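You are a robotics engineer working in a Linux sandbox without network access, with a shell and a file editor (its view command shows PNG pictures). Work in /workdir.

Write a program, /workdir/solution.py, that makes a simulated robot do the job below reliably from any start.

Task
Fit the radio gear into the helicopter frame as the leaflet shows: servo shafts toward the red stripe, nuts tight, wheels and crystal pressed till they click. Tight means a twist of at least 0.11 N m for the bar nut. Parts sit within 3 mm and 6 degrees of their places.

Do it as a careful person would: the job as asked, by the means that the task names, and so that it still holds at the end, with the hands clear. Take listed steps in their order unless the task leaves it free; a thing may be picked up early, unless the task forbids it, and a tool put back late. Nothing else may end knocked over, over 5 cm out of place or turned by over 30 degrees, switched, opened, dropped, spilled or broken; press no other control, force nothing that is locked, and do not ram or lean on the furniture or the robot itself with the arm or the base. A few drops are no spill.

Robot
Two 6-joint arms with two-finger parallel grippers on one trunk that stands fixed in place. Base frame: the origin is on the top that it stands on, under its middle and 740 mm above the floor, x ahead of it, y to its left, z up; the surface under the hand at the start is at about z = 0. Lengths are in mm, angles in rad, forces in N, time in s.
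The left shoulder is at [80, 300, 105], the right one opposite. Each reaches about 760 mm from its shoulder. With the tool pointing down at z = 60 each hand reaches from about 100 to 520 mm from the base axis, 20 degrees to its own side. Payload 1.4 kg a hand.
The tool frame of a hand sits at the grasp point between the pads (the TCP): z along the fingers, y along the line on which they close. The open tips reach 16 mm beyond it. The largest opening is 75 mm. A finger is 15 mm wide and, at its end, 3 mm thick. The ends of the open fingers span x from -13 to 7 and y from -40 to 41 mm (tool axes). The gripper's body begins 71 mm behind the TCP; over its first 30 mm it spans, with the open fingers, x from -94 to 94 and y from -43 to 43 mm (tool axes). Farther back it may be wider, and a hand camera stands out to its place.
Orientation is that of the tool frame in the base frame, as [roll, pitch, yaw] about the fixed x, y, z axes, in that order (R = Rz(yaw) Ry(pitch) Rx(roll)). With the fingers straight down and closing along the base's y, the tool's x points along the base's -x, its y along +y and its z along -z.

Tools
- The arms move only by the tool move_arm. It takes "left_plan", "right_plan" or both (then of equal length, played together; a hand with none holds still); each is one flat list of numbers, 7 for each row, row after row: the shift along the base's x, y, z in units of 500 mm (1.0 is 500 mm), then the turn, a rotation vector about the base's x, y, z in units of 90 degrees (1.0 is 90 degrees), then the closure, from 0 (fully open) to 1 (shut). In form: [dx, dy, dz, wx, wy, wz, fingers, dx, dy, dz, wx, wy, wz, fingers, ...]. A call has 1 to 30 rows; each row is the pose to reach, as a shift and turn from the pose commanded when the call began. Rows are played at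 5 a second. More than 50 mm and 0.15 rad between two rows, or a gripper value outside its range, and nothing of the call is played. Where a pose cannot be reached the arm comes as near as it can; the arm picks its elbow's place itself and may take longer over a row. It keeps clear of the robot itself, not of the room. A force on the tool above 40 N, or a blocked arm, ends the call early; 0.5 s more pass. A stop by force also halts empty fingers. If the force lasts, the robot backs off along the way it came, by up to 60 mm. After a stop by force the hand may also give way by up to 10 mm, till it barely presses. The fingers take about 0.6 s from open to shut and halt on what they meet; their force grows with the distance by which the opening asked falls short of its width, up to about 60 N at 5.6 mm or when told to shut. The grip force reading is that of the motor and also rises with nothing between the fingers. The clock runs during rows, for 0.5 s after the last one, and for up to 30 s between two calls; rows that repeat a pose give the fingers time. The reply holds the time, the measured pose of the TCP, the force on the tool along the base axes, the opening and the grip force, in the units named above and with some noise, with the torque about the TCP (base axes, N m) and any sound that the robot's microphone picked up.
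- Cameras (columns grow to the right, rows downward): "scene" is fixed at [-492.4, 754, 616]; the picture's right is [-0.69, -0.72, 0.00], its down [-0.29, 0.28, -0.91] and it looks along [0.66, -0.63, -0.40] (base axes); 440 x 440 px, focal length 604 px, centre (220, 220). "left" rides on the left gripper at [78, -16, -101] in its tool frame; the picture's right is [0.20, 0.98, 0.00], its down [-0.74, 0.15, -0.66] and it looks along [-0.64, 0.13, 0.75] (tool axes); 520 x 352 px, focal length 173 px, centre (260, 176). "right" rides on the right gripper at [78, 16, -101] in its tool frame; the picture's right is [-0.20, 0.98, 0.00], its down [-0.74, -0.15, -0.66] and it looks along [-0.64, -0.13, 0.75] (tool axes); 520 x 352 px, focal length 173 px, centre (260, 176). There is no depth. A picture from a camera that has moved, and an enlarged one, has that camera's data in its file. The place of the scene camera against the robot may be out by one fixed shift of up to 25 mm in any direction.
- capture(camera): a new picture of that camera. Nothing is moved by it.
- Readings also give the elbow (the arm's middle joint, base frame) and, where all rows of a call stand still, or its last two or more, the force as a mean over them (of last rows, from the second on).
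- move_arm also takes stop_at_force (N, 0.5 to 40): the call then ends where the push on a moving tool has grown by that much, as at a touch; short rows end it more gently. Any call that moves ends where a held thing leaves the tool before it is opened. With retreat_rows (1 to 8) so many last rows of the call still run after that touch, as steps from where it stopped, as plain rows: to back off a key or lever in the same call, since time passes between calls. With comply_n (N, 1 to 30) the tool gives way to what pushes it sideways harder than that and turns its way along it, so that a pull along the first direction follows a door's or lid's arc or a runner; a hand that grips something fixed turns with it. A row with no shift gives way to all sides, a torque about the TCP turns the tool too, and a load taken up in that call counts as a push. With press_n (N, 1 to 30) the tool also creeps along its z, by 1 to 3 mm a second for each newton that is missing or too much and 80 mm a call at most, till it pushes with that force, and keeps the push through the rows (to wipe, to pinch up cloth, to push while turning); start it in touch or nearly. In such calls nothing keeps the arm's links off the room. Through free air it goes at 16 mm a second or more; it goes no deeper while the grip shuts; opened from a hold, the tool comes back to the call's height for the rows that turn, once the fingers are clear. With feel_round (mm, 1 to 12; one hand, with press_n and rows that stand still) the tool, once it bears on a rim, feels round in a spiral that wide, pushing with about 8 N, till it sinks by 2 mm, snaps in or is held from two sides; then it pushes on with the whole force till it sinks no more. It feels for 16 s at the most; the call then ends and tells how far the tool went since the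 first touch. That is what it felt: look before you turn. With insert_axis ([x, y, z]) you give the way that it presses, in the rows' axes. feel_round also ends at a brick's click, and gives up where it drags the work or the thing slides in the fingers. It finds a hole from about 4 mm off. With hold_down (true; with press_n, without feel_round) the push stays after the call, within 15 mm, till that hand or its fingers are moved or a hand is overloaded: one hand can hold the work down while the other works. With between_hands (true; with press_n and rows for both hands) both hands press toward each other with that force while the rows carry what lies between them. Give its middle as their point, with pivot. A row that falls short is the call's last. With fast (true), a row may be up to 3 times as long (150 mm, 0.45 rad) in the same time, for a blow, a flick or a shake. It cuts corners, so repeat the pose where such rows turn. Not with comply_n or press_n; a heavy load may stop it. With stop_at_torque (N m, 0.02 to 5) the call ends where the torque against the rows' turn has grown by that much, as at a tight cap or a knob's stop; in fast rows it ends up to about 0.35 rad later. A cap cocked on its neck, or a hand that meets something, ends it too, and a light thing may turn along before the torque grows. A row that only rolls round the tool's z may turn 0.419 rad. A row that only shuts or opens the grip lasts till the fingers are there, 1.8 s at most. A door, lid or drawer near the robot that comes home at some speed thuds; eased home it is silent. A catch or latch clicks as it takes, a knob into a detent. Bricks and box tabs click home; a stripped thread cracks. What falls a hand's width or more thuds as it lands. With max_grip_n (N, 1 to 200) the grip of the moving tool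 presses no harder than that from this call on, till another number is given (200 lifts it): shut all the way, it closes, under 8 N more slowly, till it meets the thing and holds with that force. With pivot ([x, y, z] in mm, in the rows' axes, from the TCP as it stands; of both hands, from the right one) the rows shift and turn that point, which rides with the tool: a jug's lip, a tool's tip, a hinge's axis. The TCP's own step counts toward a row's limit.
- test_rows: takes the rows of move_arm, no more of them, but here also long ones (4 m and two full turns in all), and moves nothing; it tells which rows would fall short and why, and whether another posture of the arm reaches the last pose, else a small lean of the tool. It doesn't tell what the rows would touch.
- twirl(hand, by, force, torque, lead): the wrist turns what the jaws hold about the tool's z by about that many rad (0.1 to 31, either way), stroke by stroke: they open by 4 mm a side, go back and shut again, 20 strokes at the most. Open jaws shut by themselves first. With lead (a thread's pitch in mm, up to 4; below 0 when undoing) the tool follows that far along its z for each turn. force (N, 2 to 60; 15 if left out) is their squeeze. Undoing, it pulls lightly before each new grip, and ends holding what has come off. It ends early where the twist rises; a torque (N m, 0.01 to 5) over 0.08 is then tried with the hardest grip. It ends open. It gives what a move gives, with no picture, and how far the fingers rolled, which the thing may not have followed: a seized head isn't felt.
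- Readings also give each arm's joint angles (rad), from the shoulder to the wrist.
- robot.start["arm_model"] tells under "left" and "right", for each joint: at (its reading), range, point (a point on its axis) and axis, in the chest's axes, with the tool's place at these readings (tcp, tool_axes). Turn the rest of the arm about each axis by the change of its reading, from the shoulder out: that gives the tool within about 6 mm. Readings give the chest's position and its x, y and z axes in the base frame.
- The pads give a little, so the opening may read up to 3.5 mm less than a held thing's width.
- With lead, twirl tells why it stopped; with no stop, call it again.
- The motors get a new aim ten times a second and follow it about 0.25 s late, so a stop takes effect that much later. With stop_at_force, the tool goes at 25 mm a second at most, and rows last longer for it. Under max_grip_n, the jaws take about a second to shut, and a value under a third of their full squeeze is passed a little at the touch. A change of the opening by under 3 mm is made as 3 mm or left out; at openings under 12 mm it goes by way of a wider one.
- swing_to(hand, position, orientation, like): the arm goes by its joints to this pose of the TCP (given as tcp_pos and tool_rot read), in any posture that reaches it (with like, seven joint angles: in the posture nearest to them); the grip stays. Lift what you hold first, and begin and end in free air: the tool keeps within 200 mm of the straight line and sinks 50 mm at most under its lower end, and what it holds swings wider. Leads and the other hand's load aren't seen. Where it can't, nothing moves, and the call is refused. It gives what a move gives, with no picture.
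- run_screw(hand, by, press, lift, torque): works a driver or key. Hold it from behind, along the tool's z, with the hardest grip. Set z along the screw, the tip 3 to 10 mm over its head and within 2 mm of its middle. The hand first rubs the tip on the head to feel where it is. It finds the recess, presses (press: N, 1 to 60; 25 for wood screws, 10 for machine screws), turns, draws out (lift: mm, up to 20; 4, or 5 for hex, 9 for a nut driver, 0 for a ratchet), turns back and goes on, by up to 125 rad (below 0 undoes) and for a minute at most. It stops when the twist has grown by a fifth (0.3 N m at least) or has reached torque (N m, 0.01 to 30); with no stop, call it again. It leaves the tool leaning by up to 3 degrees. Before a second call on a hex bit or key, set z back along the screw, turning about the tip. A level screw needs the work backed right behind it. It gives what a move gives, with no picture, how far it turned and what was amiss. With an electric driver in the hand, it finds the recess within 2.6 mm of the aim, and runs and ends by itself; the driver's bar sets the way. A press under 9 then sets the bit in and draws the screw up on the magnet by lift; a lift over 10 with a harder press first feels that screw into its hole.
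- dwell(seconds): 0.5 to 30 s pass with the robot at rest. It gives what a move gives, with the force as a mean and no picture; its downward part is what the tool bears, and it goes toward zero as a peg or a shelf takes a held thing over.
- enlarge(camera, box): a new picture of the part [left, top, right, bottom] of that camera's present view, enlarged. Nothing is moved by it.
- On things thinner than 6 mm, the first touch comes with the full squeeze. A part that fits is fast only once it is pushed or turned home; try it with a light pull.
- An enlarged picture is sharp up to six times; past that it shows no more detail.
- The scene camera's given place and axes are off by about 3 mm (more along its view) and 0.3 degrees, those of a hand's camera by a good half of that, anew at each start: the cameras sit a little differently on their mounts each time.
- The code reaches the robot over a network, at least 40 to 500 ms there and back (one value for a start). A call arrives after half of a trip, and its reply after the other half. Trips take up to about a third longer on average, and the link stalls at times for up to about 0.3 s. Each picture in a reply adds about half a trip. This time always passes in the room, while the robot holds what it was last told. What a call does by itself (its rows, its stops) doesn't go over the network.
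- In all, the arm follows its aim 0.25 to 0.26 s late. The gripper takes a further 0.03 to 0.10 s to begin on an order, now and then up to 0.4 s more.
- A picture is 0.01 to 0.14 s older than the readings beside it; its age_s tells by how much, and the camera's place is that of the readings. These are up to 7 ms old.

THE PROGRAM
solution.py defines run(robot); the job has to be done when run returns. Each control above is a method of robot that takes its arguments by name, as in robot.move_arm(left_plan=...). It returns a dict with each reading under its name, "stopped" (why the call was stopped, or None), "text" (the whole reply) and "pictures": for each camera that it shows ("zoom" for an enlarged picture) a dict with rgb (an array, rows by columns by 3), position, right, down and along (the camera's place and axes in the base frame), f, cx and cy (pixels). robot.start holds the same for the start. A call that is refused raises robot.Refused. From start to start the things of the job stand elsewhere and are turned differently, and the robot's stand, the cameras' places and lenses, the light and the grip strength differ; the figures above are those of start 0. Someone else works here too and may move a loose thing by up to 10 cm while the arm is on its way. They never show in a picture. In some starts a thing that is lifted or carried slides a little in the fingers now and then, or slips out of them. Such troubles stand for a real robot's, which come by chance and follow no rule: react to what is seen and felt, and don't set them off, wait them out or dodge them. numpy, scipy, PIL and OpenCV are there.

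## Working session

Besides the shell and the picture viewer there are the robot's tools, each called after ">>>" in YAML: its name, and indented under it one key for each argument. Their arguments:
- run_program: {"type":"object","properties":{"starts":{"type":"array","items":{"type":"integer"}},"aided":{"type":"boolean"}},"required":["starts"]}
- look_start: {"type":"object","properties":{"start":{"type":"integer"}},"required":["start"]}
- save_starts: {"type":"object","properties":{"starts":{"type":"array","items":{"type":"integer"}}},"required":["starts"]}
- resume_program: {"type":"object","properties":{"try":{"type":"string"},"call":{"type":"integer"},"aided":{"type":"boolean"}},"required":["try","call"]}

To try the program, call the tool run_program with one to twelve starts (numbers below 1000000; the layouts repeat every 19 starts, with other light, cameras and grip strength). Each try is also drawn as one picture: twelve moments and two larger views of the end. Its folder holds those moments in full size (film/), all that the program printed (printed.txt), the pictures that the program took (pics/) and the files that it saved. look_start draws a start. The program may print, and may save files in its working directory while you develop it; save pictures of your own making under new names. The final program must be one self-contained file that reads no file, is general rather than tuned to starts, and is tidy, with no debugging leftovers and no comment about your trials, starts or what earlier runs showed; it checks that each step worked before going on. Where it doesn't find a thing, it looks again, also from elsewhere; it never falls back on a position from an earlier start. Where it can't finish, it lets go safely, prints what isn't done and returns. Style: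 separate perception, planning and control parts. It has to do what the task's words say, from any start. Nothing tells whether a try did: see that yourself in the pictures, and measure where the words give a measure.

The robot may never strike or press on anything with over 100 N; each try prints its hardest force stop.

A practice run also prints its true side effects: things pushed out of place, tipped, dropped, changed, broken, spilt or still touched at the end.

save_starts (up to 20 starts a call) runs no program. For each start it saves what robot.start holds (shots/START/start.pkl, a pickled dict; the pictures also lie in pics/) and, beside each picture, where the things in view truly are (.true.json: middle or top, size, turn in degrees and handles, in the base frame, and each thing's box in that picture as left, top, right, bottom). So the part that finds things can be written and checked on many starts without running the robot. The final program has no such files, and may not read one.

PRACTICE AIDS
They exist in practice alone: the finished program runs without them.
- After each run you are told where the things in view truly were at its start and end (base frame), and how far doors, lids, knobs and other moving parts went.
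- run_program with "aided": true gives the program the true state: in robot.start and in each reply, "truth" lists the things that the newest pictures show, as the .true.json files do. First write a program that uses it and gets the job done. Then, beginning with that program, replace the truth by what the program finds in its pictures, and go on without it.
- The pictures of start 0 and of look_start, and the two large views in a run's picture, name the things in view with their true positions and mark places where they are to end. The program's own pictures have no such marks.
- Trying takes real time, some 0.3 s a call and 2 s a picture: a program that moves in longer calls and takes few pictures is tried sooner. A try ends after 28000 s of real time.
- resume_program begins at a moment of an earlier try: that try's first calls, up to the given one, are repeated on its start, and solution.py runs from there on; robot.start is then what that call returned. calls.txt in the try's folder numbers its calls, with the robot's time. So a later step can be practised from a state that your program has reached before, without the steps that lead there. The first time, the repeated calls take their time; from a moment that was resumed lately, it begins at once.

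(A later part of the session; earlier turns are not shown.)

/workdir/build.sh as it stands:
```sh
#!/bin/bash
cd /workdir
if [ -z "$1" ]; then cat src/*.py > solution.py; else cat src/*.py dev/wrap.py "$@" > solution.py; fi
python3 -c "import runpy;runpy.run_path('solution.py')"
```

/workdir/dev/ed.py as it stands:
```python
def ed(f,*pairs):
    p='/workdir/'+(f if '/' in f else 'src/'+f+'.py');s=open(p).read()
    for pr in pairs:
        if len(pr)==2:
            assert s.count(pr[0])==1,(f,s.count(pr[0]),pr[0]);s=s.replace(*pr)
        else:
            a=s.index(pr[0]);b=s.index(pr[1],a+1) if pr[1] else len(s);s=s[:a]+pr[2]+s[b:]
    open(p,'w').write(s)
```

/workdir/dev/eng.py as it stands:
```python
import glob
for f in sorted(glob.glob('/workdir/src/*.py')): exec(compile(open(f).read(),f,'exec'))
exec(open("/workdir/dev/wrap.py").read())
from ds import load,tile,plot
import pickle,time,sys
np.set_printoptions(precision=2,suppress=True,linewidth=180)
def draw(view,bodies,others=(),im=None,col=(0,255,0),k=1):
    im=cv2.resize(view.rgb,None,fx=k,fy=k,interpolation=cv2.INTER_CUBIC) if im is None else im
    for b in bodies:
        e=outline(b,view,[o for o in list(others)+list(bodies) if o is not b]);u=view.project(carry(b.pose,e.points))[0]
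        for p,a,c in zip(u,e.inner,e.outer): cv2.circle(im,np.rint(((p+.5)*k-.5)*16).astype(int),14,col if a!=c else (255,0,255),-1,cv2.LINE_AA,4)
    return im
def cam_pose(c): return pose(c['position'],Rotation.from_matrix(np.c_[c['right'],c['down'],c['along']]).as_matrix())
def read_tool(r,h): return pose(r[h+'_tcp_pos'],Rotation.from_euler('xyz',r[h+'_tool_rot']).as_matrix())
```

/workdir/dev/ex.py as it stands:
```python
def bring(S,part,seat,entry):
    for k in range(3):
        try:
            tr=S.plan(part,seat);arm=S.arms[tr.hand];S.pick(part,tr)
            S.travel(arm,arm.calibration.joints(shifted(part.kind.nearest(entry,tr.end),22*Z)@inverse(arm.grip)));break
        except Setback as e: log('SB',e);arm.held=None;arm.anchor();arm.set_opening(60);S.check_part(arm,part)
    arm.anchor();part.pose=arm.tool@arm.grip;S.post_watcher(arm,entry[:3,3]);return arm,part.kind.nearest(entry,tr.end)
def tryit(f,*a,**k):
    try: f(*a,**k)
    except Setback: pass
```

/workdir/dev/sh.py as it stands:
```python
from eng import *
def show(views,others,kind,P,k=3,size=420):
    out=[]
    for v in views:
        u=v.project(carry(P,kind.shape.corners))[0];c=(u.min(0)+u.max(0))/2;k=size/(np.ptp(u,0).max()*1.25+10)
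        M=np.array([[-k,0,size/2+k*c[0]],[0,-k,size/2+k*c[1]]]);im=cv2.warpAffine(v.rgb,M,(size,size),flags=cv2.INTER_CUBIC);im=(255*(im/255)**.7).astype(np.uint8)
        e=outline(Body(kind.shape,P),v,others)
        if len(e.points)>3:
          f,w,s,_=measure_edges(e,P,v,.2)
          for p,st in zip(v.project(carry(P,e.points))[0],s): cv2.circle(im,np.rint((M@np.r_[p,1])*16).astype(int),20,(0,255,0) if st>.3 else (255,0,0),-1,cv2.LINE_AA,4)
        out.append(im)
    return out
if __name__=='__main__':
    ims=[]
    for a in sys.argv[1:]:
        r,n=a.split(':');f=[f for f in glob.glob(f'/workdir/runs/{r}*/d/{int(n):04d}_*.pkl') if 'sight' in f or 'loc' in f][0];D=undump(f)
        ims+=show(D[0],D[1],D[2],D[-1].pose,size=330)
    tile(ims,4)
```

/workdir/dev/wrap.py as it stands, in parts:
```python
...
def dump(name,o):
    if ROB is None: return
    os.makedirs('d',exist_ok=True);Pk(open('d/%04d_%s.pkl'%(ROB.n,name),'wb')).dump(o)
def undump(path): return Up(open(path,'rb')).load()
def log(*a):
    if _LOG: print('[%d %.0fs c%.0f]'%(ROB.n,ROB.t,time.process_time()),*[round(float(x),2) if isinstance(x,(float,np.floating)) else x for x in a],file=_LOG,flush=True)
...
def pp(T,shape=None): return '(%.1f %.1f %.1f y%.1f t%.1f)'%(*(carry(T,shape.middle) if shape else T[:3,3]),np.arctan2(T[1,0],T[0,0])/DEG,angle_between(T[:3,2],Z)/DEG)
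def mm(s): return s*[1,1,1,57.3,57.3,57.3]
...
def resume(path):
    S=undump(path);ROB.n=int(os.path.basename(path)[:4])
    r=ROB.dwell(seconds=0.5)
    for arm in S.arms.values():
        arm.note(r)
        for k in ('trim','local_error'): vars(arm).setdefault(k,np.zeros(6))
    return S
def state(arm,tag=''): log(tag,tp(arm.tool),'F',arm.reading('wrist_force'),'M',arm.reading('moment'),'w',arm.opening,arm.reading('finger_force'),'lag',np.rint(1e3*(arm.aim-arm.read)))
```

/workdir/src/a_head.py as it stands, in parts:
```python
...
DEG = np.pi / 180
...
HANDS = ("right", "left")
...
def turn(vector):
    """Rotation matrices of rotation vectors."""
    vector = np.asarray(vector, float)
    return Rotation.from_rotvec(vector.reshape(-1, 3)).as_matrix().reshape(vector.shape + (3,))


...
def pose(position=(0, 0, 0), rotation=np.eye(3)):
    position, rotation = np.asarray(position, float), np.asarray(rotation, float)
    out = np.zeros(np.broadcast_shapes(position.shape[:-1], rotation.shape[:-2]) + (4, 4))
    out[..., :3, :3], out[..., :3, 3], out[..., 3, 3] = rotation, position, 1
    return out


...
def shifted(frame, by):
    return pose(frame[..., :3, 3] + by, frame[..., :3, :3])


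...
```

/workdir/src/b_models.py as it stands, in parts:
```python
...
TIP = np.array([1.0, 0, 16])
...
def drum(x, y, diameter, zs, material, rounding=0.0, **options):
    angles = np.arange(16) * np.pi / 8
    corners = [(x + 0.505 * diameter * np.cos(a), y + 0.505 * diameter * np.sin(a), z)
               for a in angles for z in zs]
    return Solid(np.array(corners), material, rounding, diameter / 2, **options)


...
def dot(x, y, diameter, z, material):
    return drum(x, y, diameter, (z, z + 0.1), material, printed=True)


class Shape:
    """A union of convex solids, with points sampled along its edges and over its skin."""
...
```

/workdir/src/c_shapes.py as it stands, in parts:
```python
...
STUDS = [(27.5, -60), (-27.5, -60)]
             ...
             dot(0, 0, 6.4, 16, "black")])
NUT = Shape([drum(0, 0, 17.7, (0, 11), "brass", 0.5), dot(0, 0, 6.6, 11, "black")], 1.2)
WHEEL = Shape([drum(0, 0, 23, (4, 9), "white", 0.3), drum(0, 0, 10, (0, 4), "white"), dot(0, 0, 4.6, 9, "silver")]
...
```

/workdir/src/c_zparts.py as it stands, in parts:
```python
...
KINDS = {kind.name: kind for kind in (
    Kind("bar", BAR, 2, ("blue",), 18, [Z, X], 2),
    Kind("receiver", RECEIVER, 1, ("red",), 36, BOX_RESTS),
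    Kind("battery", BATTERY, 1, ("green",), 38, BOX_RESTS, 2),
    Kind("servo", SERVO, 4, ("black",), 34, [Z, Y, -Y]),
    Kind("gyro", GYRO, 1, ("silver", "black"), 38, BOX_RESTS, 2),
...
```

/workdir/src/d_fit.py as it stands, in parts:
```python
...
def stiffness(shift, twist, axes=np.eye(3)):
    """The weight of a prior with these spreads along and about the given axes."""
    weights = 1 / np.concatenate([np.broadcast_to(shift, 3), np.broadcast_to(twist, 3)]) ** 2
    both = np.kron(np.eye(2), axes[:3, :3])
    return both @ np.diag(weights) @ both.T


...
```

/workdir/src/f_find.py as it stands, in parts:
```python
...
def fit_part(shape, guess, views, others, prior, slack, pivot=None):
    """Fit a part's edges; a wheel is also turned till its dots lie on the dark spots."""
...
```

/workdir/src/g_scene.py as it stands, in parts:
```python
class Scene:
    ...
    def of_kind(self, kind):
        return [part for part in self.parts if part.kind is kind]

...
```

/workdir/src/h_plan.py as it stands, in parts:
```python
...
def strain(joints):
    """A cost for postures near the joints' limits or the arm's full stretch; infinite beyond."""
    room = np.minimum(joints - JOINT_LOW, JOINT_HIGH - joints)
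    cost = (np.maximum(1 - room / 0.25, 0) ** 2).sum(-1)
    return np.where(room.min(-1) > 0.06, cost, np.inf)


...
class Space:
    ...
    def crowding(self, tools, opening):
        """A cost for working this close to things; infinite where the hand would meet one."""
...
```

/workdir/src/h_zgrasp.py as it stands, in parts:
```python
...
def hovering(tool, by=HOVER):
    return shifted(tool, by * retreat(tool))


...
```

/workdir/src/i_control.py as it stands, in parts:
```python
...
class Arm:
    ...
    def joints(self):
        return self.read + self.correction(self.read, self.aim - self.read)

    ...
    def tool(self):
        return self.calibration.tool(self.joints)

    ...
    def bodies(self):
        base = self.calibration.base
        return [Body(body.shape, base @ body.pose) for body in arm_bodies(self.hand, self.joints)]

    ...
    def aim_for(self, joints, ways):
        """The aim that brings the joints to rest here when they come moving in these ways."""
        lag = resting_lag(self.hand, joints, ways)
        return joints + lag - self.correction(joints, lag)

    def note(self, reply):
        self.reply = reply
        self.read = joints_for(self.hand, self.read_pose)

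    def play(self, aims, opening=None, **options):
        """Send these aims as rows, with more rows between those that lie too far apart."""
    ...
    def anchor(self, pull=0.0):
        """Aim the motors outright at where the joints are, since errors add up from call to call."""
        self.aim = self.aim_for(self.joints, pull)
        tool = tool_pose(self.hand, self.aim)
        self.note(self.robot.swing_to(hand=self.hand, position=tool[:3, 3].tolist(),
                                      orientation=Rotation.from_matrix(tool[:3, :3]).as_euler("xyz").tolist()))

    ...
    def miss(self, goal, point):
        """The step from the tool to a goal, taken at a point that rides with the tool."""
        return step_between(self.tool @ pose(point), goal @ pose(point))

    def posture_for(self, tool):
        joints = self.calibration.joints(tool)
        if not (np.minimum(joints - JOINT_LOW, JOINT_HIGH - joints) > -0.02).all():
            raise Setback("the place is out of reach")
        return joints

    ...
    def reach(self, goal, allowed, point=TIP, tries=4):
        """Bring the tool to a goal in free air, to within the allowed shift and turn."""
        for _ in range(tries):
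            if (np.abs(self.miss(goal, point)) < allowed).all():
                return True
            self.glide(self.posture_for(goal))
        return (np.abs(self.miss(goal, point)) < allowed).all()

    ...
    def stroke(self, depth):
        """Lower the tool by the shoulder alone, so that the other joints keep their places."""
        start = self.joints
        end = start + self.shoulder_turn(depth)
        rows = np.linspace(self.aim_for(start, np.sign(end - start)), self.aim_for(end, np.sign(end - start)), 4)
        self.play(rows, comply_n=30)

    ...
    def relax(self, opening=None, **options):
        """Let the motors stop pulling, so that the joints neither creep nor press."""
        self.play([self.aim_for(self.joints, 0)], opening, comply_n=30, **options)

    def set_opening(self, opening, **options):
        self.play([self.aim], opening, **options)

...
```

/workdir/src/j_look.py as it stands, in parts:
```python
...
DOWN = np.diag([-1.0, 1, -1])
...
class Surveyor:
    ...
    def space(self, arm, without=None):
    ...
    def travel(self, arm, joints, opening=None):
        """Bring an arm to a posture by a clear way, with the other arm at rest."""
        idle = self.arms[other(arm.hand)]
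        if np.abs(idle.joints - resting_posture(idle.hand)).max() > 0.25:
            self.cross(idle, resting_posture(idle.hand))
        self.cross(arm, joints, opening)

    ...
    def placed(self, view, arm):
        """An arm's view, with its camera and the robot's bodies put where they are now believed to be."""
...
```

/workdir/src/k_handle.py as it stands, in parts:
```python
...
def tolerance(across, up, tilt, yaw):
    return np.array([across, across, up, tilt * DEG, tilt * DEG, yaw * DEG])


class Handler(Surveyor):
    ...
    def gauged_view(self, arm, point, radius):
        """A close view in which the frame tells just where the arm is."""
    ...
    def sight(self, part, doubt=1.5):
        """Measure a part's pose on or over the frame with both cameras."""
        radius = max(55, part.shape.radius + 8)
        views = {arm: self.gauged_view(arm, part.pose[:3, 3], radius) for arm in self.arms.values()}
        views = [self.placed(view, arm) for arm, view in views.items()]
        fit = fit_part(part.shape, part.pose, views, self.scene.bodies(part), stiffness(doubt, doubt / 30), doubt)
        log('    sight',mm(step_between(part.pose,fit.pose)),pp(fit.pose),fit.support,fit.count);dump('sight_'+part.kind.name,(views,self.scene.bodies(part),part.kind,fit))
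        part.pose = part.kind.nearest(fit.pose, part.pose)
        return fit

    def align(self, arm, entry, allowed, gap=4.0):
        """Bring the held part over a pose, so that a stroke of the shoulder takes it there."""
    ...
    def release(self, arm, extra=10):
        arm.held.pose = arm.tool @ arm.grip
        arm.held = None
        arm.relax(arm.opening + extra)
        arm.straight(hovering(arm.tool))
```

```bash
cd /workdir && ./lg 021_start0 | tail -60
```

```text
[486 1116s] gauge l [ 0.05 -0.18 -0. 0.02 -0.01 0.03] 0.7 205
[486 1116s] sight [ 0.04 0. -0.05 -0.08 0. -0.1 ] (-28.1 63.5 38.5 y-0.0 t1.0) 0.65 235
[486 1116s] align 4.6 [-0.02 0.03 0.17 -0.22 0.26 0.03]
[487 1120s] STROKE (-43 64 57 h1 l1) F [-0.7 0.9 -0.3] M [ 0.01 0.03 -0.01] w 39.6 28.3 lag [ 0. 22. -3. -1. 1. 1.]
[488 1120s] gauge r [-0. 0.08 -0.06 0.01 -0.02 -0. ] 0.8 180
[489 1120s] gauge l [ 0.38 0.46 0.35 -0.07 -0.19 0.05] 0.64 190
[489 1120s] sight [-0.74 -0.8 1.01 -1.31 -0.3 -1.29] (-30.2 63.9 31.1 y-1.3 t0.7) 0.6 193
[490 1123s] DOWN (-43 64 53 h1 l1) F [ 2.8 -1. 3.6] M [-0.03 0.03 0.01] w 39.6 28.5 lag [ 2. -8. 21. -23. 7. 5.]
[491 1123s] gauge r [-0.01 0.07 -0.2 -0.01 -0.05 -0.03] 0.75 187
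[492 1123s] gauge l [-0.07 0.16 0.16 -0.06 -0.14 0.03] 0.63 187
[492 1123s] sight [-0.17 -0.48 0.65 -0.86 -0.61 -0.85] (-29.5 63.7 27.5 y-0.9 t0.6) 0.62 185
[495 1129s] gauge r [-0.04 0.05 0.05 0.01 -0.01 0.01] 0.79 194
[496 1129s] gauge l [-0.07 0.51 -0.42 -0.03 -0.1 0.02] 0.7 250
[496 1129s] sight [ 0.66 -0.01 -0.46 -0.17 -0.57 0.42] (-28.6 64.1 26.4 y0.4 t0.5) 0.79 271
[496 1129s] plan battery ('left', True, (0.29), [0.0, 0.0, 23.0], (29.0), '(-144 215 46 h66 l-0)', '(0 122 60 h-0 l-0)', '(0.0 122.0 26.1 y0.0 t0.0)')
[500 1141s] locate battery 1 (-144.3 214.3 26.4 y66.7 t0.0) sup 0.93 agr 0.93 sh 1.00 m 1.41 True
[502 1148s] glide l [ 4 37 106 -138 1 -5] err [ 3.3 5.3 -5.5 3.2 3.4 5.1] [0.6 0.2 0.6]
[505 1152s] grip battery w 28.4 [-0.1 -0.04 -0.35 0.25 -0.19 0.23] 0.96 133
[510 1166s] gauge r [ 0.08 0.16 -0.77 -0.09 0.3 0.12] 0.8 85
[511 1166s] gauge l [ 0.39 -1.35 0.19 0.17 0.12 -0.07] 0.96 116
[511 1166s] sight [-0.58 0.1 0.75 0.32 0.33 0.85] (-1.2 121.9 55.4 y0.8 t0.2) 0.89 263
[511 1166s] align 21.49 [ 5.1 -1.18 -0.2 -0.9 -3.71 -0.81]
[512 1171s] glide l [ -3 1 65 -79 -4 11] err [-2.3 2.7 1.1 -4.1 -2.2 2.3] [ 0.4 -0.5 -1.3]
[514 1172s] gauge r [-0.09 -0.08 -0.03 0.11 0.12 -0.02] 0.51 81
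[515 1172s] gauge l [0.37 2.1 0.14 0.08 0.02 0.31] 0.93 101
[515 1172s] sight [-0.1 0.06 0.12 0.08 0.04 -0.03] (1.5 120.8 36.3 y-0.4 t0.6) 0.88 258
[515 1172s] align 2.43 [-0.99 1.03 -0.01 0. 0.22 0.39]
[519 1193s] gauge r [ 0.32 -0.55 0.48 -0. 0.02 0.02] 0.73 84
[520 1193s] gauge l [-0.1 -0.55 -0.05 0.02 0.01 -0.06] 0.93 106
[520 1193s] sight [-0.05 -0.08 0.09 -0.08 0.02 -0.2 ] (0.5 122.9 35.4 y-0.3 t0.3) 0.85 258
[520 1193s] align 1.48 [-0.14 -1.04 -0.01 0.06 0.07 0.32]
[524 1218s] gauge r [-0.16 -0.23 0.6 0.04 0.16 0.04] 0.75 79
[525 1218s] gauge l [-0.26 -0.51 0.05 0.02 0.01 -0.05] 0.92 104
[525 1218s] sight [ 0.08 -0. -0.03 0.04 -0.12 0.05] (1.2 122.4 35.6 y-0.4 t0.6) 0.85 258
[525 1218s] align 1.66 [-0.85 -0.56 -0.01 0.08 0.31 0.41]
[529 1240s] gauge r [-0.07 0.06 -0.08 -0. -0.02 -0.02] 0.73 84
[530 1240s] gauge l [-0.01 -0.26 0.17 -0.03 -0.02 -0.02] 0.9 101
[530 1240s] sight [-0.05 -0.1 0.05 -0.17 0. -0.07] (0.4 121.8 35.2 y-0.6 t0.5) 0.84 257
[530 1240s] align 1.33 [-0.07 0.14 -0. 0.21 0.25 0.63]
[531 1246s] glide l [ 0 -3 -6 7 -2 -11] err [-2.3 0. -2.2 -0.8 -3.3 -0.3] [ 0.7 -0.5 0.4]
[533 1247s] gauge r [-0.02 0.06 0.04 0.02 0.02 -0.01] 0.72 85
[534 1247s] gauge l [ 0.42 0.34 -0.23 -0.03 0.02 0.06] 0.94 100
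[534 1247s] sight [ 0.08 0.2 -0.04 0.2 -0.03 0.42] (2.3 121.5 38.3 y0.3 t1.1) 0.85 259
[534 1247s] align 4.4 [-1.41 0.17 -0.01 -0.33 0.36 -0.27]
[538 1268s] gauge r [ 0.01 0.12 -0.03 -0.03 0.02 0.03] 0.75 79
[539 1268s] gauge l [-0.19 0.17 0.05 -0.04 0.02 0.04] 0.88 91
[539 1268s] sight [-0.05 0.09 0.05 0.11 -0.02 0.1 ] (0.4 122.1 37.2 y0.3 t0.8) 0.87 258
[539 1268s] align 3.3 [ 0.26 -0.33 -0.01 -0.47 0.2 -0.34]
[540 1272s] STROKE (0 122 63 h-0 l-1) F [-1.3 -0.5 -0.3] M [-0.03 0.03 -0.01] w 28.4 29.9 lag [-0. 20. -3. 0. -1. 1.]
[541 1272s] gauge r [ 0.15 -0.18 -0.04 -0.02 -0.12 -0.07] 0.72 95
[542 1272s] gauge l [-0.02 0.26 0.05 -0.02 0.07 0.02] 0.89 102
[542 1272s] sight [-0.01 -0.1 -0.23 -0.13 0.17 -0.16] (-0.8 122.5 28.9 y0.2 t0.9) 0.88 205
[543 1276s] DOWN (1 121 59 h-1 l-0) F [ 3.9 -0.7 4.7] M [0.01 0.1 0.07] w 28.4 29.5 lag [ 4. -7. 18. -18. 9. 10.]
[544 1276s] gauge r [ 0.04 -0.28 0.18 -0.01 -0.02 -0.02] 0.75 106
[545 1276s] gauge l [-0.09 -0.62 -0.09 -0.03 0.08 -0.01] 0.9 102
[545 1276s] sight [-0. -0.37 -0.27 -0.62 0.16 -0.43] (0.3 121.9 26.1 y-0.2 t0.2) 0.88 201
[548 1282s] gauge r [-0.15 0.19 -0.1 -0.01 -0.01 0.04] 0.76 106
[549 1282s] gauge l [ 0.24 -0. -0.31 -0.03 0.09 -0.06] 0.9 161
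[549 1282s] sight [ 0.05 -0.27 -0.15 -0.59 0.13 -0.55] (0.3 122.0 26.2 y-0.3 t0.1) 0.82 277
[549 1282s] end
```

View /workdir/runs/021_start0/film.png

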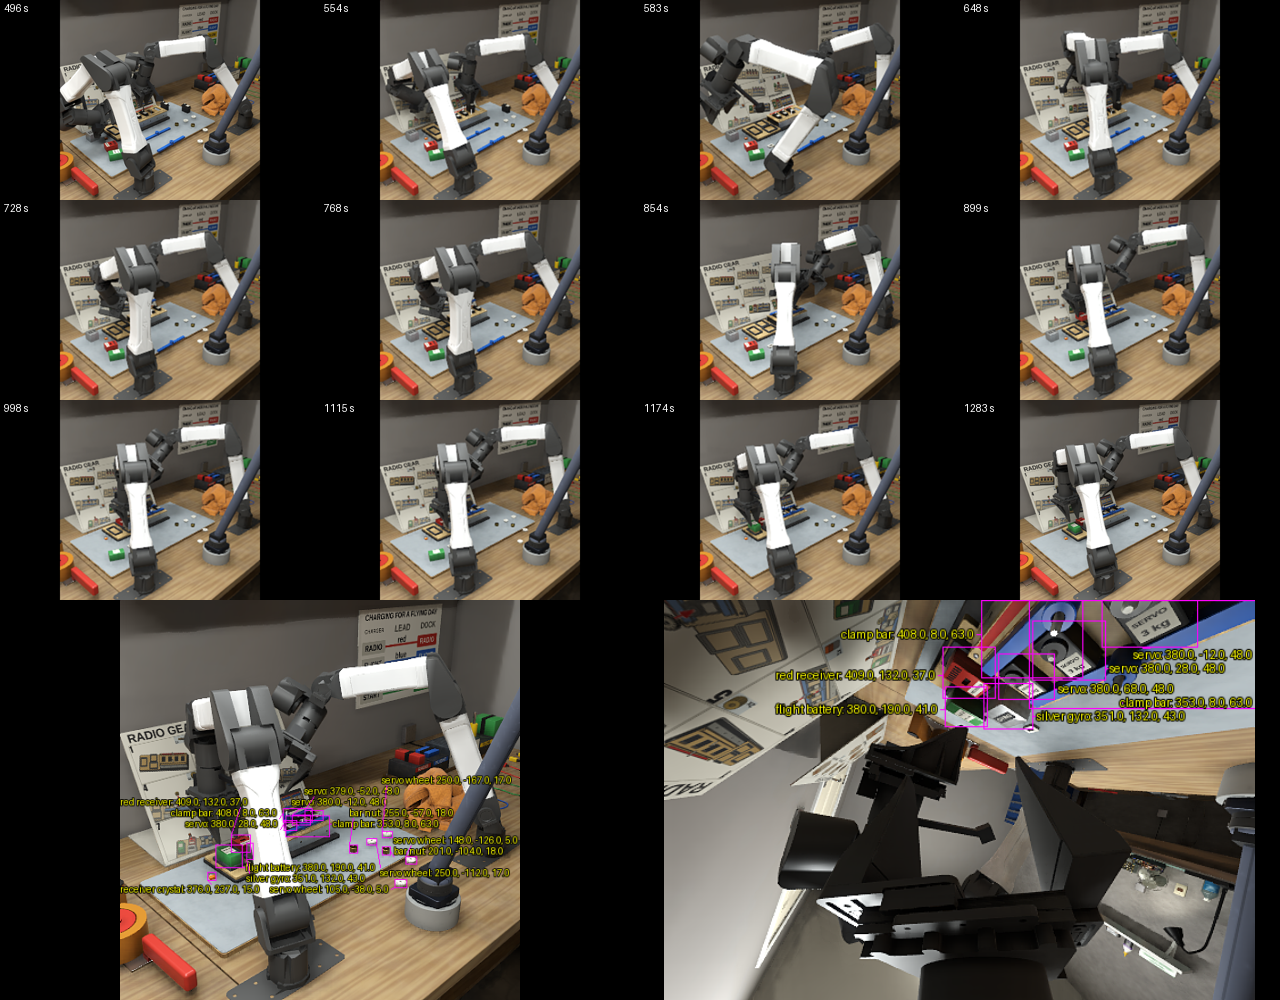

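```bash
cd /workdir && cat > dev/m5.py <<'EOF'
@harness
def run(robot):
    S=resume('/workdir/runs/021_start0/d/0549_state.pkl')
    K=lambda n:S.scene.of_kind(KINDS[n])
    part=K('nut')[0];seat=pose((*STUDS[1],70.5));depth=7.5
    arm,entry=bring(S,part,seat,shifted(seat,depth*Z))
    goal=S.align(arm,entry,tolerance(0.35,1.2,1,30));pt=arm.grip[:3,3]
    dump('state',S)
    arm.stroke(-arm.miss(goal,pt)[2]+4);state(arm,'STROKE');part.pose=arm.tool@arm.grip;S.sight(part)
    dump('state',S)
    arm.stroke(5);state(arm,'STROKE');part.pose=arm.tool@arm.grip;S.sight(part)
    dump('state',S)
    for k in range(4):
        r=robot.twirl(hand=arm.hand,by=6.28,force=20,lead=1.0);arm.note(r);arm.aim=arm.read.copy();state(arm,'TWIRL');log(r['text'][:600].replace('\n',' | '))
        arm.held=None;S.sight(part)
EOF
./build.sh dev/ex.py dev/m5.py
```

```text
(no output)
```

>>> resume_program:
  try: "021_start0"
  call: 549

```text
start 0: the program ran to its end; ended at 1593 s after 45 calls; force stops 0; side effects: radio nut0 is still touched; picture: runs/022_start0/film.png
truly, at the start (base frame, mm): servo middle [410.0, -132.0, 34.0], turned -90.0 degrees; servo middle [437.0, -197.0, 34.0], turned -63.0 degrees; servo middle [309.0, -137.0, 34.0], turned -57.0 degrees; servo middle [320.0, -192.0, 34.0], turned -90.0 degrees; clamp bar middle [255.0, 63.0, 20.0], turned -90.0 degrees; clamp bar middle [163.0, 70.0, 20.0], turned 92.0 degrees; flight battery middle [235.0, 282.0, 27.0], turned -23.0 degrees; silver gyro middle [410.0, 278.0, 29.0], turned -90.0 degrees; red receiver middle [301.0, 262.0, 23.0], turned 167.0 degrees; bar nut middle [255.0, -57.0, 18.0], turned -90.0 degrees; bar nut middle [201.0, -104.0, 18.0], turned 119.0 degrees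; servo wheel middle [250.0, -112.0, 17.0], turned -90.0 degrees; servo wheel middle [250.0, -167.0, 17.0], turned -90.0 degrees; servo wheel middle [148.0, -126.0, 5.0], turned 153.0 degrees; servo wheel middle [105.0, -38.0, 5.0], turned 30.0 degrees; receiver crystal middle [376.0, 237.0, 15.0], turned -108.0 degrees
truly, at the end (base frame, mm): servo middle [381.0, -13.0, 48.0], turned -90.0 degrees; servo middle [380.0, 28.0, 48.0], turned -90.0 degrees; servo middle [381.0, 67.0, 48.0], turned -90.0 degrees; servo middle [315.0, -159.0, 22.0], turned 0.0 degrees; clamp bar middle [407.0, 8.0, 63.0], turned -90.0 degrees; clamp bar middle [353.0, 8.0, 63.0], turned 89.0 degrees; flight battery middle [309.0, 256.0, 27.0], turned -42.0 degrees; silver gyro middle [351.0, 131.0, 43.0], turned -90.0 degrees; red receiver middle [409.0, 132.0, 37.0], turned -90.0 degrees; bar nut middle [353.0, 8.0, 80.0], turned 52.0 degrees; bar nut middle [201.0, -104.0, 18.0], turned 119.0 degrees; servo wheel middle [250.0, -112.0, 17.0], turned -90.0 degrees; servo wheel middle [250.0, -167.0, 17.0], turned -90.0 degrees; servo wheel middle [148.0, -126.0, 5.0], turned 153.0 degrees; servo wheel middle [105.0, -38.0, 5.0], turned 30.0 degrees; receiver crystal middle [376.0, 237.0, 15.0], turned -108.0 degrees
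```

```bash
cd /workdir && ./lg | grep -v gauge
```

```text
[550 1284s] plan nut ('left', True, (0.3), [0.0, 0.0, 6.0], 17.7, '(-126 -126 29 h-150 l-8)', '(-29 -61 87 h-150 l-7)', '(-27.5 -60.0 70.5 y-150.0 t0.0)')
[554 1298s] locate nut 1 (-125.1 -125.2 17.6 y-150.3 t0.0) sup 0.81 agr 0.74 sh 1.00 m 1.31 True
[556 1304s] glide l [ 2 28 79 -108 4 -3] err [-1.3 -5.5 1.3 -2.2 3.9 -2.6] [-0.9 -0.9 1.5]
[557 1308s] glide l [ 1 5 -1 2 -4 3] err [-0.9 -6. -1.9 0.4 1.5 0.1] [-0.2 -1.1 2.6]
[558 1312s] glide l [ 1 6 2 0 -1 0] err [-0.6 -2.4 -2. 1.5 2.4 4. ] [-0.3 -0.8 1.3]
[561 1316s] grip nut w 15.8 [-1. 0.09 -0.43 0.38 1.45 0.05] 0.79 65
[567 1327s] sight [ 0.22 0.2 0.75 -0.52 0.56 -0.86] (-28.5 -60.2 115.1 y-151.1 t2.6) 0.73 94
[567 1327s] align 37.09 [ 1.44 -0.79 0.07 -1.78 -2.57 0.23]
[568 1333s] glide l [ -6 35 81 -82 -17 -10] err [ 1.1 5.7 -8.6 7.3 6.9 -0.3] [-0.4 -0.6 -0.5]
[571 1334s] sight [ 0.07 0.08 0.02 -0.82 0.2 -0.09] (-27.0 -60.2 81.3 y-150.0 t1.3) 0.8 88
[571 1334s] align 3.3 [-0.39 0.05 0. 0.95 -0.46 -0.1 ]
[576 1344s] sight [-0. -0.03 -0.14 1.2 -0.34 -0.3 ] (-27.4 -60.1 81.0 y-150.3 t0.1) 0.79 88
[576 1344s] align 3.01 [-0.02 -0.04 0. -0.34 -0.14 0.02]
[577 1347s] STROKE (-29 -61 93 h-150 l-6) F [ 0.2 1.7 -0.5] M [-0.03 0.03 0. ] w 15.8 25.7 lag [ 1. 20. 3. -5. 0. 3.]
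[579 1347s] sight [ 0.29 0.28 -0.11 0.6 -1.16 -0.32] (-27.2 -59.8 75.1 y-150.4 t1.5) 0.74 87
[580 1350s] STROKE (-29 -62 93 h-150 l-6) F [-2.3 3.3 2. ] M [-0.05 0.01 0.01] w 15.8 26.4 lag [ 0. 27. 4. -5. -2. 2.]
[582 1350s] sight [ 0.27 0.28 -0.29 1.31 -1.83 -1.1 ] (-27.2 -59.7 75.1 y-151.2 t2.6) 0.74 87
[583 1446s] > twirl fingers rolled: 1.658 | strokes: 4
[583 1446s] TWIRL (-26 -62 79 h-158 l-7) F [ 0.5 -1.8 0.6] M [ 0.01 -0.03 0.03] w 74.5 0.0 lag [0. 0. 0. 0. 0. 0.]
[583 1446s] time_s: 1445.9 | left_tcp_pos: [356.8, 12.4, 80.7] | left_tool_rot: [-3.1, -0.126, 0.398] | left_wrist_force: [0.5, -1.8, 0.6] | left_mean force: [0.98, -1.31, 1.38] | left_moment: [0.0
[585 1446s] sight [-0.45 -0.21 0.02 -1.78 3.22 1.32] (-27.6 -60.0 75.1 y-148.9 t1.8) 0.79 99
[586 1514s] > twirl fingers rolled: 1.204 | strokes: 5
[586 1514s] TWIRL (-28 -61 80 h-171 l-7) F [ 1.7 -1.8 1.4] M [ 0.03 -0.02 -0.02] w 47.5 0.1 lag [0. 0. 0. 0. 0. 0.]
[586 1514s] time_s: 1514.5 | left_tcp_pos: [356.4, 15.3, 81.5] | left_tool_rot: [-3.056, -0.129, 0.169] | left_wrist_force: [1.7, -1.8, 1.4] | left_mean force: [1.53, -1.87, 1.09] | left_moment: [0
[588 1514s] sight [ 0.05 0.15 -0.23 -0.75 -0.78 -0.94] (-27.6 -59.8 74.9 y-151.1 t1.1) 0.86 98
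[589 1547s] > twirl fingers rolled: 0.052 | strokes: 3 | stopped: the arm has no room for the strokes
[589 1547s] TWIRL (-22 -59 79 h-171 l-8) F [ 1.4 -2.1 1.2] M [0. 0. 0.05] w 16.2 16.5 lag [0. 0. 0. 0. 0. 0.]
[589 1547s] time_s: 1546.6 | left_tcp_pos: [361.2, 14.9, 80.5] | left_tool_rot: [-3.063, -0.15, 0.174] | left_wrist_force: [1.4, -2.1, 1.2] | left_moment: [0.0, 0.0, 0.05] | left_width: 16.2 | left
[591 1547s] sight [-0.29 -0.43 -0.63 -0.6 -1.09 -0.73] (-27.9 -60.2 74.2 y-150.8 t1.0) 0.84 74
[592 1591s] > twirl fingers rolled: 0.401 | strokes: 3 | stopped: the arm has no room for the strokes
[592 1591s] TWIRL (-19 -56 78 h-148 l-9) F [ 2. -0.9 1.3] M [-0.05 0.02 0.01] w 16.2 16.9 lag [0. 0. 0. 0. 0. 0.]
[592 1591s] time_s: 1590.9 | left_tcp_pos: [363.4, 17.9, 80.9] | left_tool_rot: [-3.114, -0.16, 0.572] | left_wrist_force: [2.0, -0.9, 1.3] | left_moment: [-0.05, 0.02, 0.01] | left_width: 16.2 | l
[594 1591s] sight [ 0.28 -0.12 -0.15 0.85 -1.1 -0.88] (-27.6 -60.3 74.1 y-151.0 t1.2) 0.85 80
[594 1591s] end
```

```bash
cd /workdir && cat > dev/m5.py <<'EOF'
HEADINGS=np.arange(0,-720,-6)*DEG
def nut_tools(point,lean,headings):
    return pose(point,turn(np.asarray(headings)[...,None]*Z)@turn(-lean*Y)@DOWN)@pose(-11*Z)
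def plan_turning(calibrations,spaces,point):
    best=None
    for hand in HANDS:
        for lean in np.arange(0,40,5)*DEG:
            tools=nut_tools(point,lean,HEADINGS);q=calibrations[hand].joints(tools)
            fine=(strain(q)<0.3)&(q[:,2]>0.9)&(spaces[hand].crowding(tools,30)<3)
            runs=[len(list(g))*f for f,g in itertools.groupby(fine)];lens=[len(list(g)) for f,g in itertools.groupby(fine)]
            k=int(np.argmax(runs));a=sum(lens[:k]);n=runs[k]
            log(hand,round(lean/DEG),n*6)
            sc=min(n*6,160)-2*lean/DEG
            if best is None or sc>best[0]: best=(sc,hand,lean,HEADINGS[a:a+n])
    return best[1:]
def sweep(arm,tools,**o):
    path=arm.calibration.joints(tools);ways=np.tanh(np.gradient(path,axis=0)/0.002)
    arm.play([arm.aim_for(q,w) for q,w in zip(path,ways)],**o)
def height(S,arm,part):
    v=S.placed(S.gauged_view(arm,part.pose[:3,3],55),arm)
    f=fit_part(part.shape,part.pose,[v],S.scene.bodies(part),stiffness([.15,.15,1.5],0.01),1.0)
    part.pose=pose([*part.seat[:2,3],f.pose[2,3]]);log('   nut',pp(f.pose),f.support,f.count)
@harness
def run(robot):
  S=resume('/workdir/runs/021_start0/d/0549_state.pkl')
  K=lambda n:S.scene.of_kind(KINDS[n])
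  for part,stud in zip(K('nut'),STUDS):
    seat=pose((*stud,70.5));depth=7.5
    arm,entry=bring(S,part,seat,shifted(seat,depth*Z))
    goal=S.align(arm,entry,tolerance(0.6,1.2,2,30));pt=arm.grip[:3,3]
    arm.stroke(-arm.miss(goal,pt)[2]+5);state(arm,'STROKE');part.pose=arm.tool@arm.grip;S.sight(part)
    S.release(arm);part.seat=seat;S.sight(part)
    spaces={hand:S.space(a,part) for hand,a in S.arms.items()}
    hand,lean,H=plan_turning({h:a.calibration for h,a in S.arms.items()},spaces,seat[:3,3]+7*Z);arm=S.arms[hand];log(hand,lean,H[[0,-1]]/DEG)
    T=lambda h:nut_tools(part.pose[:3,3]+7*Z,lean,h)
    S.travel(arm,arm.posture_for(hovering(T(H[0]))),30);arm.anchor();height(S,arm,part)
    for k in range(11):
        arm.reach(T(H[0]),tolerance(2,1.2,2,5),tries=2);log('miss',mm(arm.miss(T(H[0]),TIP)))
        arm.relax(0,max_grip_n=12);state(arm,'SHUT')
        try: sweep(arm,T(H))
        except Setback: pass
        state(arm,'TURNED')
        arm.relax(30);arm.anchor();height(S,arm,part)
        sweep(arm,T(H[::-1]));arm.anchor();height(S,arm,part)
    dump('state',S)
    for force in (20,35,60):
        arm.reach(T(H[0]),tolerance(2,1.2,2,5),tries=2);sweep(arm,T(H[:6]))
        arm.set_opening(0,max_grip_n=force);state(arm,'SHUT')
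        for k in range(14):
            path=arm.calibration.joints(T(H[5]-np.array([k,k+1])*0.015));tryit(arm.play,[arm.aim_for(path[1],np.sign(path[1]-path[0]))]*3)
            state(arm,'T%d'%k)
        arm.relax(30);arm.anchor();height(S,arm,part);sweep(arm,T(H[:6][::-1]));arm.anchor()
    break
EOF
./build.sh dev/ex.py dev/m5.py
```

```text
(no output)
```

>>> resume_program:
  try: "021_start0"
  call: 549

```text
start 0: the program ran to its end; ended at 1402 s after 61 calls; force stops 0; side effects: none; picture: runs/023_start0/film.png
truly, at the start (base frame, mm): servo middle [410.0, -132.0, 34.0], turned -90.0 degrees; servo middle [437.0, -197.0, 34.0], turned -63.0 degrees; servo middle [309.0, -137.0, 34.0], turned -57.0 degrees; servo middle [320.0, -192.0, 34.0], turned -90.0 degrees; clamp bar middle [255.0, 63.0, 20.0], turned -90.0 degrees; clamp bar middle [163.0, 70.0, 20.0], turned 92.0 degrees; flight battery middle [235.0, 282.0, 27.0], turned -23.0 degrees; silver gyro middle [410.0, 278.0, 29.0], turned -90.0 degrees; red receiver middle [301.0, 262.0, 23.0], turned 167.0 degrees; bar nut middle [255.0, -57.0, 18.0], turned -90.0 degrees; bar nut middle [201.0, -104.0, 18.0], turned 119.0 degrees; servo wheel middle [250.0, -112.0, 17.0], turned -90.0 degrees; servo wheel middle [250.0, -167.0, 17.0], turned -90.0 degrees; servo wheel middle [148.0, -126.0, 5.0], turned 153.0 degrees; servo wheel middle [105.0, -38.0, 5.0], turned 30.0 degrees; receiver crystal middle [376.0, 237.0, 15.0], turned -108.0 degrees
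truly, at the end (base frame, mm): servo middle [380.0, -12.0, 48.0], turned -90.0 degrees; servo middle [380.0, 29.0, 48.0], turned -90.0 degrees; servo middle [380.0, 68.0, 48.0], turned -91.0 degrees; servo middle [315.0, -159.0, 22.0], turned 2.0 degrees; clamp bar middle [408.0, 9.0, 63.0], turned -90.0 degrees; clamp bar middle [353.0, 8.0, 63.0], turned 90.0 degrees; flight battery middle [309.0, 257.0, 27.0], turned -42.0 degrees; silver gyro middle [351.0, 132.0, 43.0], turned -90.0 degrees; red receiver middle [409.0, 133.0, 37.0], turned -90.0 degrees; bar nut middle [408.0, 8.0, 81.0], turned -98.0 degrees; bar nut middle [201.0, -104.0, 18.0], turned 119.0 degrees; servo wheel middle [250.0, -112.0, 17.0], turned -90.0 degrees; servo wheel middle [250.0, -167.0, 17.0], turned -90.0 degrees; servo wheel middle [148.0, -126.0, 5.0], turned 153.0 degrees; servo wheel middle [105.0, -38.0, 5.0], turned 30.0 degrees; receiver crystal middle [376.0, 237.0, 15.0], turned -108.0 degrees
 line 2194, in run
    S.travel(arm,arm.posture_for(hovering(T(H[0]))),30);arm.anchor();height(S,arm,part)
                 ~~~~~~~~~~~~~~~^^^^^^^^^^^^^^^^^^^
  File "solution.py", line 1647, in posture_for
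    raise Setback("the place is out of reach")
<run_path>.Setback: the place is out of reach
```

```bash
cd /workdir && ./lg | grep -v -e gauge -e glide | cut -c1-170
```

```text
[550 1284s] plan nut ('right', True, (0.93), [0.0, 0.0, 8.0], 17.7, '(-123 -129 30 h-60 l-22)', '(29 -64 89 h-75 l-23)', '(27.5 -60.0 70.5 y-75.0 t0.0)')
[555 1298s] locate nut 1 (-126.2 -124.7 17.5 y51.2 t0.0) sup 0.71 agr 0.78 sh 1.00 m 0.99 True
[560 1308s] grip nut w 15.8 [-2.16 -0.27 0.4 -0.13 0.61 -0.05] 0.76 60
[566 1319s] sight [ 0.21 0.4 0.62 -3.08 -0.48 -1.62] (30.5 -59.6 100.5 y-76.9 t3.1) 0.63 95
[566 1319s] align 22.49 [-2.44 0.1 0.02 4.57 -2.21 0.22]
[570 1326s] sight [-0.55 0.32 -0.82 2.76 2.87 0.44] (28.1 -58.9 81.8 y-74.7 t3.6) 0.77 108
[570 1326s] align 3.75 [-0.44 -0.97 0.01 -2.45 -2.84 0.12]
[574 1333s] sight [ 0.04 -0.18 0.21 -1.73 0.22 0.41] (27.9 -61.4 80.7 y-74.8 t1.8) 0.71 107
[574 1333s] align 2.66 [-0.24 1.54 0.01 2.02 -0.33 0.24]
[578 1340s] sight [-0.3 0.1 -0.28 1.37 1.27 -0.28] (26.9 -57.3 79.5 y-75.3 t1.8) 0.7 102
[578 1340s] align 1.47 [ 0.63 -2.67 0. -1.29 -1.39 -0.02]
[582 1347s] sight [ 0.4 -0.22 0.28 -2.15 -2.24 -0.46] (27.3 -58.7 82.5 y-75.5 t3.4) 0.73 108
[582 1347s] align 4.47 [ 0.42 -1.17 0.02 2.37 2.14 0. ]
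[586 1354s] sight [-0.26 0.22 -0.11 1.85 1.56 0.49] (28.2 -59.2 83.2 y-74.5 t2.1) 0.66 110
[586 1354s] align 5.24 [-0.5 -0.64 0.02 -1.53 -1.56 -0.03]
[591 1370s] sight [-0.14 0.03 -0.04 -0.09 0.72 0.72] (27.0 -60.0 83.0 y-74.3 t2.6) 0.72 105
[591 1370s] align 5.04 [ 0.74 0.16 0.01 -1.27 -2.6 -0.02]
[595 1377s] sight [ 0.37 -0.3 0.34 -2.92 -2.81 0.65] (28.1 -59.2 81.0 y-74.5 t4.2) 0.73 107
[595 1377s] align 3.0 [-0.49 -0.65 0.01 3.13 2.65 0.04]
[599 1384s] sight [-0.04 0.18 -0.36 2.08 0.73 0.31] (27.8 -58.3 81.4 y-74.7 t2.1) 0.74 107
[599 1384s] align 3.44 [-0.14 -1.56 0.01 -1.8 -0.99 0.01]
[603 1391s] sight [ 0.08 -0.13 0.07 -0.69 0.33 0.41] (28.1 -59.5 81.4 y-74.5 t0.8) 0.73 103
[603 1391s] align 3.42 [-0.45 -0.36 0.01 1. -0.26 -0.06]
[604 1394s] STROKE (28 -66 95 h-75 l-23) F [-3.1 -2.5 0. ] M [-0.06 0.02 0.02] w 15.8 26.9 lag [ 3. 29. -13. 1. 1. 1.]
[606 1394s] sight [-0.37 0.18 -0.21 2.24 1.99 -0.03] (26.8 -60.1 75.2 y-75.0 t3.0) 0.7 110
[610 1400s] sight [-0.11 0.47 -0.09 2.73 0.47 -0.38] (27.1 -59.8 75.3 y-75.4 t2.0) 0.77 165
[610 1400s] right 0 0
[610 1400s] right 5 0
[610 1400s] right 10 0
[610 1400s] right 15 138
[610 1400s] right 20 156
[610 1400s] right 25 162
[610 1400s] right 30 162
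[610 1400s] right 35 162
[610 1400s] left 0 0
[610 1400s] left 5 0
[610 1400s] left 10 0
[610 1400s] left 15 144
[610 1400s] left 20 156
[610 1400s] left 25 162
[610 1400s] left 30 168
[610 1400s] left 35 168
[610 1400s] right 0.35 [-240. -390.]
[610 1400s] Traceback (most recent call last):
 File "solution.py", line 2124, in run
 try: main(ROB)
 ~~~~^^^^^
 File "solution.py", line 2194, in run
 S.travel(arm,arm.posture_for(hovering(T(H[0]))),30);arm.anchor();height(S,arm,part)
 ~~~~~~~~~~~~~~~^^^^^^^^^^^^^^^^^^^
 File "solution.py", line 1647, in posture_for
 raise Setback("the place is out of reach")
<run_path>.Setback: the place is out of reach

[610 1400s] end
```

```bash
cd /workdir/dev && python3 sh.py 023:570 023:595 023:610 023:555
```

```text
(no output)
```

View /workdir/pics/a.png

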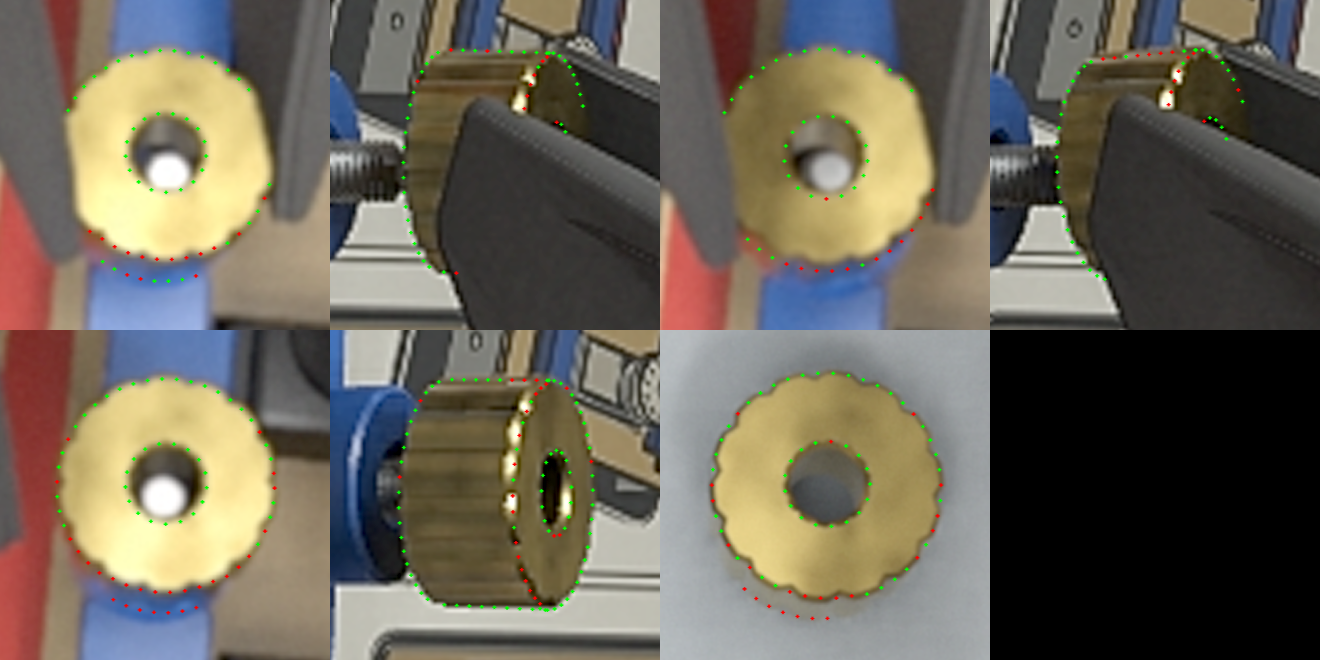

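```bash
cd /workdir/dev && cat > n1.py <<'EOF'
from eng import *
D=[undump(f) for f in sorted(glob.glob('/workdir/runs/02[23]*/d/*sight_nut.pkl'))]
for dia,rd,h,hole in [(17.7,.5,11,6.6),(17.7,1.0,11,6.6),(17.7,1.5,11,6.6),(17.7,2,11,6.6),(17.7,1.5,11,6.2),(17.9,1.5,11,6.2),(17.7,1.5,10.6,6.2),(17.7,1.5,11.4,6.2),(17.7,1.5,11,5.8)]:
    sh=Shape([drum(0,0,dia,(0,h),'brass',rd),dot(0,0,hole,h,'black')],1.2);R=[]
    for views,bodies,kind,fit in D:
        f=fit_part(sh,pose(fit.pose[:3,3]),views,bodies,stiffness(1.5,.05),1.0);R.append((f.support,*(f.pose[:2,2]/DEG),*f.pose[:3,3]))
    R=np.array(R);print(dia,rd,h,hole,R[:,0].mean().round(3),'tilt rms',np.sqrt((R[:,1:3]**2).mean()).round(2),R[[5,6,7,8,-1],1:3].round(1).tolist(),R[-1,3:])
EOF
python3 n1.py
```

```text
17.7 0.5 11 6.6 0.746 tilt rms 1.49 [[0.5, -0.1], [1.1, 0.7], [0.3, 1.7], [-0.8, 0.3], [0.5, -2.0]] [ 27.2  -59.79  75.31]
17.7 1.0 11 6.6 0.755 tilt rms 1.73 [[0.9, 0.1], [1.2, 0.6], [0.4, 0.5], [-0.2, -0.1], [-1.2, -2.3]] [ 27.45 -59.82  75.35]
17.7 1.5 11 6.6 0.742 tilt rms 2.1 [[0.7, -0.5], [1.3, 0.5], [0.3, 0.9], [0.4, 1.1], [-2.4, -1.5]] [ 27.64 -59.98  75.34]
17.7 2 11 6.6 0.719 tilt rms 2.83 [[1.2, 0.2], [1.5, 0.7], [1.3, 0.4], [2.5, 3.1], [-3.1, -0.7]] [ 27.76 -60.1   75.36]
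17.7 1.5 11 6.2 0.732 tilt rms 2.22 [[1.5, 0.5], [1.6, 0.8], [1.5, 1.0], [0.8, 1.6], [-2.8, -1.6]] [ 27.68 -59.97  75.34]
17.9 1.5 11 6.2 0.728 tilt rms 2.22 [[1.3, 0.6], [1.5, 0.9], [1.5, 1.1], [-0.0, 1.2], [-1.8, -1.2]] [ 27.64 -59.9   75.3 ]
17.7 1.5 10.6 6.2 0.728 tilt rms 2.77 [[1.2, 0.6], [1.0, 0.7], [1.0, 1.1], [1.3, 3.0], [-3.3, -1.5]] [ 27.75 -60.01  75.61]
17.7 1.5 11.4 6.2 0.739 tilt rms 1.88 [[1.8, 1.4], [2.2, 0.9], [1.7, 1.2], [1.1, 1.0], [-1.8, -1.8]] [ 27.56 -59.89  75.09]
17.7 1.5 11 5.8 0.712 tilt rms 2.26 [[2.3, 1.3], [2.1, 1.0], [2.3, 1.8], [1.2, 1.9], [-3.1, -1.9]] [ 27.73 -59.94  75.34]
```

```bash
cd /workdir && python3 - <<'EOF'
import sys;sys.path.insert(0,'dev')
from ed import ed
ed('c_shapes',('drum(0, 0, 17.7, (0, 11), "brass", 0.5), dot(0, 0, 6.6, 11, "black")','drum(0, 0, 17.7, (0, 11.2), "brass", 0.7), dot(0, 0, 6.8, 11.2, "black")'))
ed('k_handle',('stiffness(doubt, doubt / 30), doubt)','stiffness(doubt, doubt / 30 if part.shape.radius > 20 else 0.003), doubt)'))
ed('dev/m5.py',("S.travel(arm,arm.posture_for(hovering(T(H[0]))),30);arm.anchor();height(S,arm,part)","m=len(H)//2;S.travel(arm,arm.posture_for(hovering(T(H[m]),20)),30);arm.anchor();height(S,arm,part);arm.reach(T(H[m]),tolerance(2,1.2,2,5));sweep(arm,T(H[:m+1][::-1]));arm.anchor();height(S,arm,part)"),
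 ("            log(hand,round(lean/DEG),n*6)\n",""),("range(11)","range(9)"),("range(14)","range(10)"))
EOF
./build.sh dev/ex.py dev/m5.py
```

```text
(no output)
```

>>> resume_program:
  try: "021_start0"
  call: 549

```text
start 0: the program ran to its end; ended at 1714 s after 181 calls; force stops 0; side effects: none; picture: runs/024_start0/film.png
truly, at the start (base frame, mm): servo middle [410.0, -132.0, 34.0], turned -90.0 degrees; servo middle [437.0, -197.0, 34.0], turned -63.0 degrees; servo middle [309.0, -137.0, 34.0], turned -57.0 degrees; servo middle [320.0, -192.0, 34.0], turned -90.0 degrees; clamp bar middle [255.0, 63.0, 20.0], turned -90.0 degrees; clamp bar middle [163.0, 70.0, 20.0], turned 92.0 degrees; flight battery middle [235.0, 282.0, 27.0], turned -23.0 degrees; silver gyro middle [410.0, 278.0, 29.0], turned -90.0 degrees; red receiver middle [301.0, 262.0, 23.0], turned 167.0 degrees; bar nut middle [255.0, -57.0, 18.0], turned -90.0 degrees; bar nut middle [201.0, -104.0, 18.0], turned 119.0 degrees; servo wheel middle [250.0, -112.0, 17.0], turned -90.0 degrees; servo wheel middle [250.0, -167.0, 17.0], turned -90.0 degrees; servo wheel middle [148.0, -126.0, 5.0], turned 153.0 degrees; servo wheel middle [105.0, -38.0, 5.0], turned 30.0 degrees; receiver crystal middle [376.0, 237.0, 15.0], turned -108.0 degrees
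truly, at the end (base frame, mm): servo middle [380.0, -12.0, 48.0], turned -90.0 degrees; servo middle [380.0, 29.0, 48.0], turned -90.0 degrees; servo middle [380.0, 68.0, 48.0], turned -91.0 degrees; clamp bar middle [408.0, 9.0, 63.0], turned -90.0 degrees; clamp bar middle [353.0, 8.0, 63.0], turned 90.0 degrees; flight battery middle [309.0, 257.0, 27.0], turned -42.0 degrees; silver gyro middle [351.0, 132.0, 43.0], turned -90.0 degrees; red receiver middle [409.0, 133.0, 37.0], turned -90.0 degrees; bar nut middle [408.0, 8.0, 78.0], turned 11.0 degrees; bar nut middle [201.0, -104.0, 18.0], turned 119.0 degrees; servo wheel middle [250.0, -112.0, 17.0], turned -90.0 degrees; servo wheel middle [250.0, -167.0, 17.0], turned -90.0 degrees; servo wheel middle [148.0, -126.0, 5.0], turned 153.0 degrees; servo wheel middle [105.0, -38.0, 5.0], turned 30.0 degrees; receiver crystal middle [376.0, 237.0, 15.0], turned -108.0 degrees; helicopter frame middle [380.0, 68.0, 45.0], turned -90.0 degrees
```

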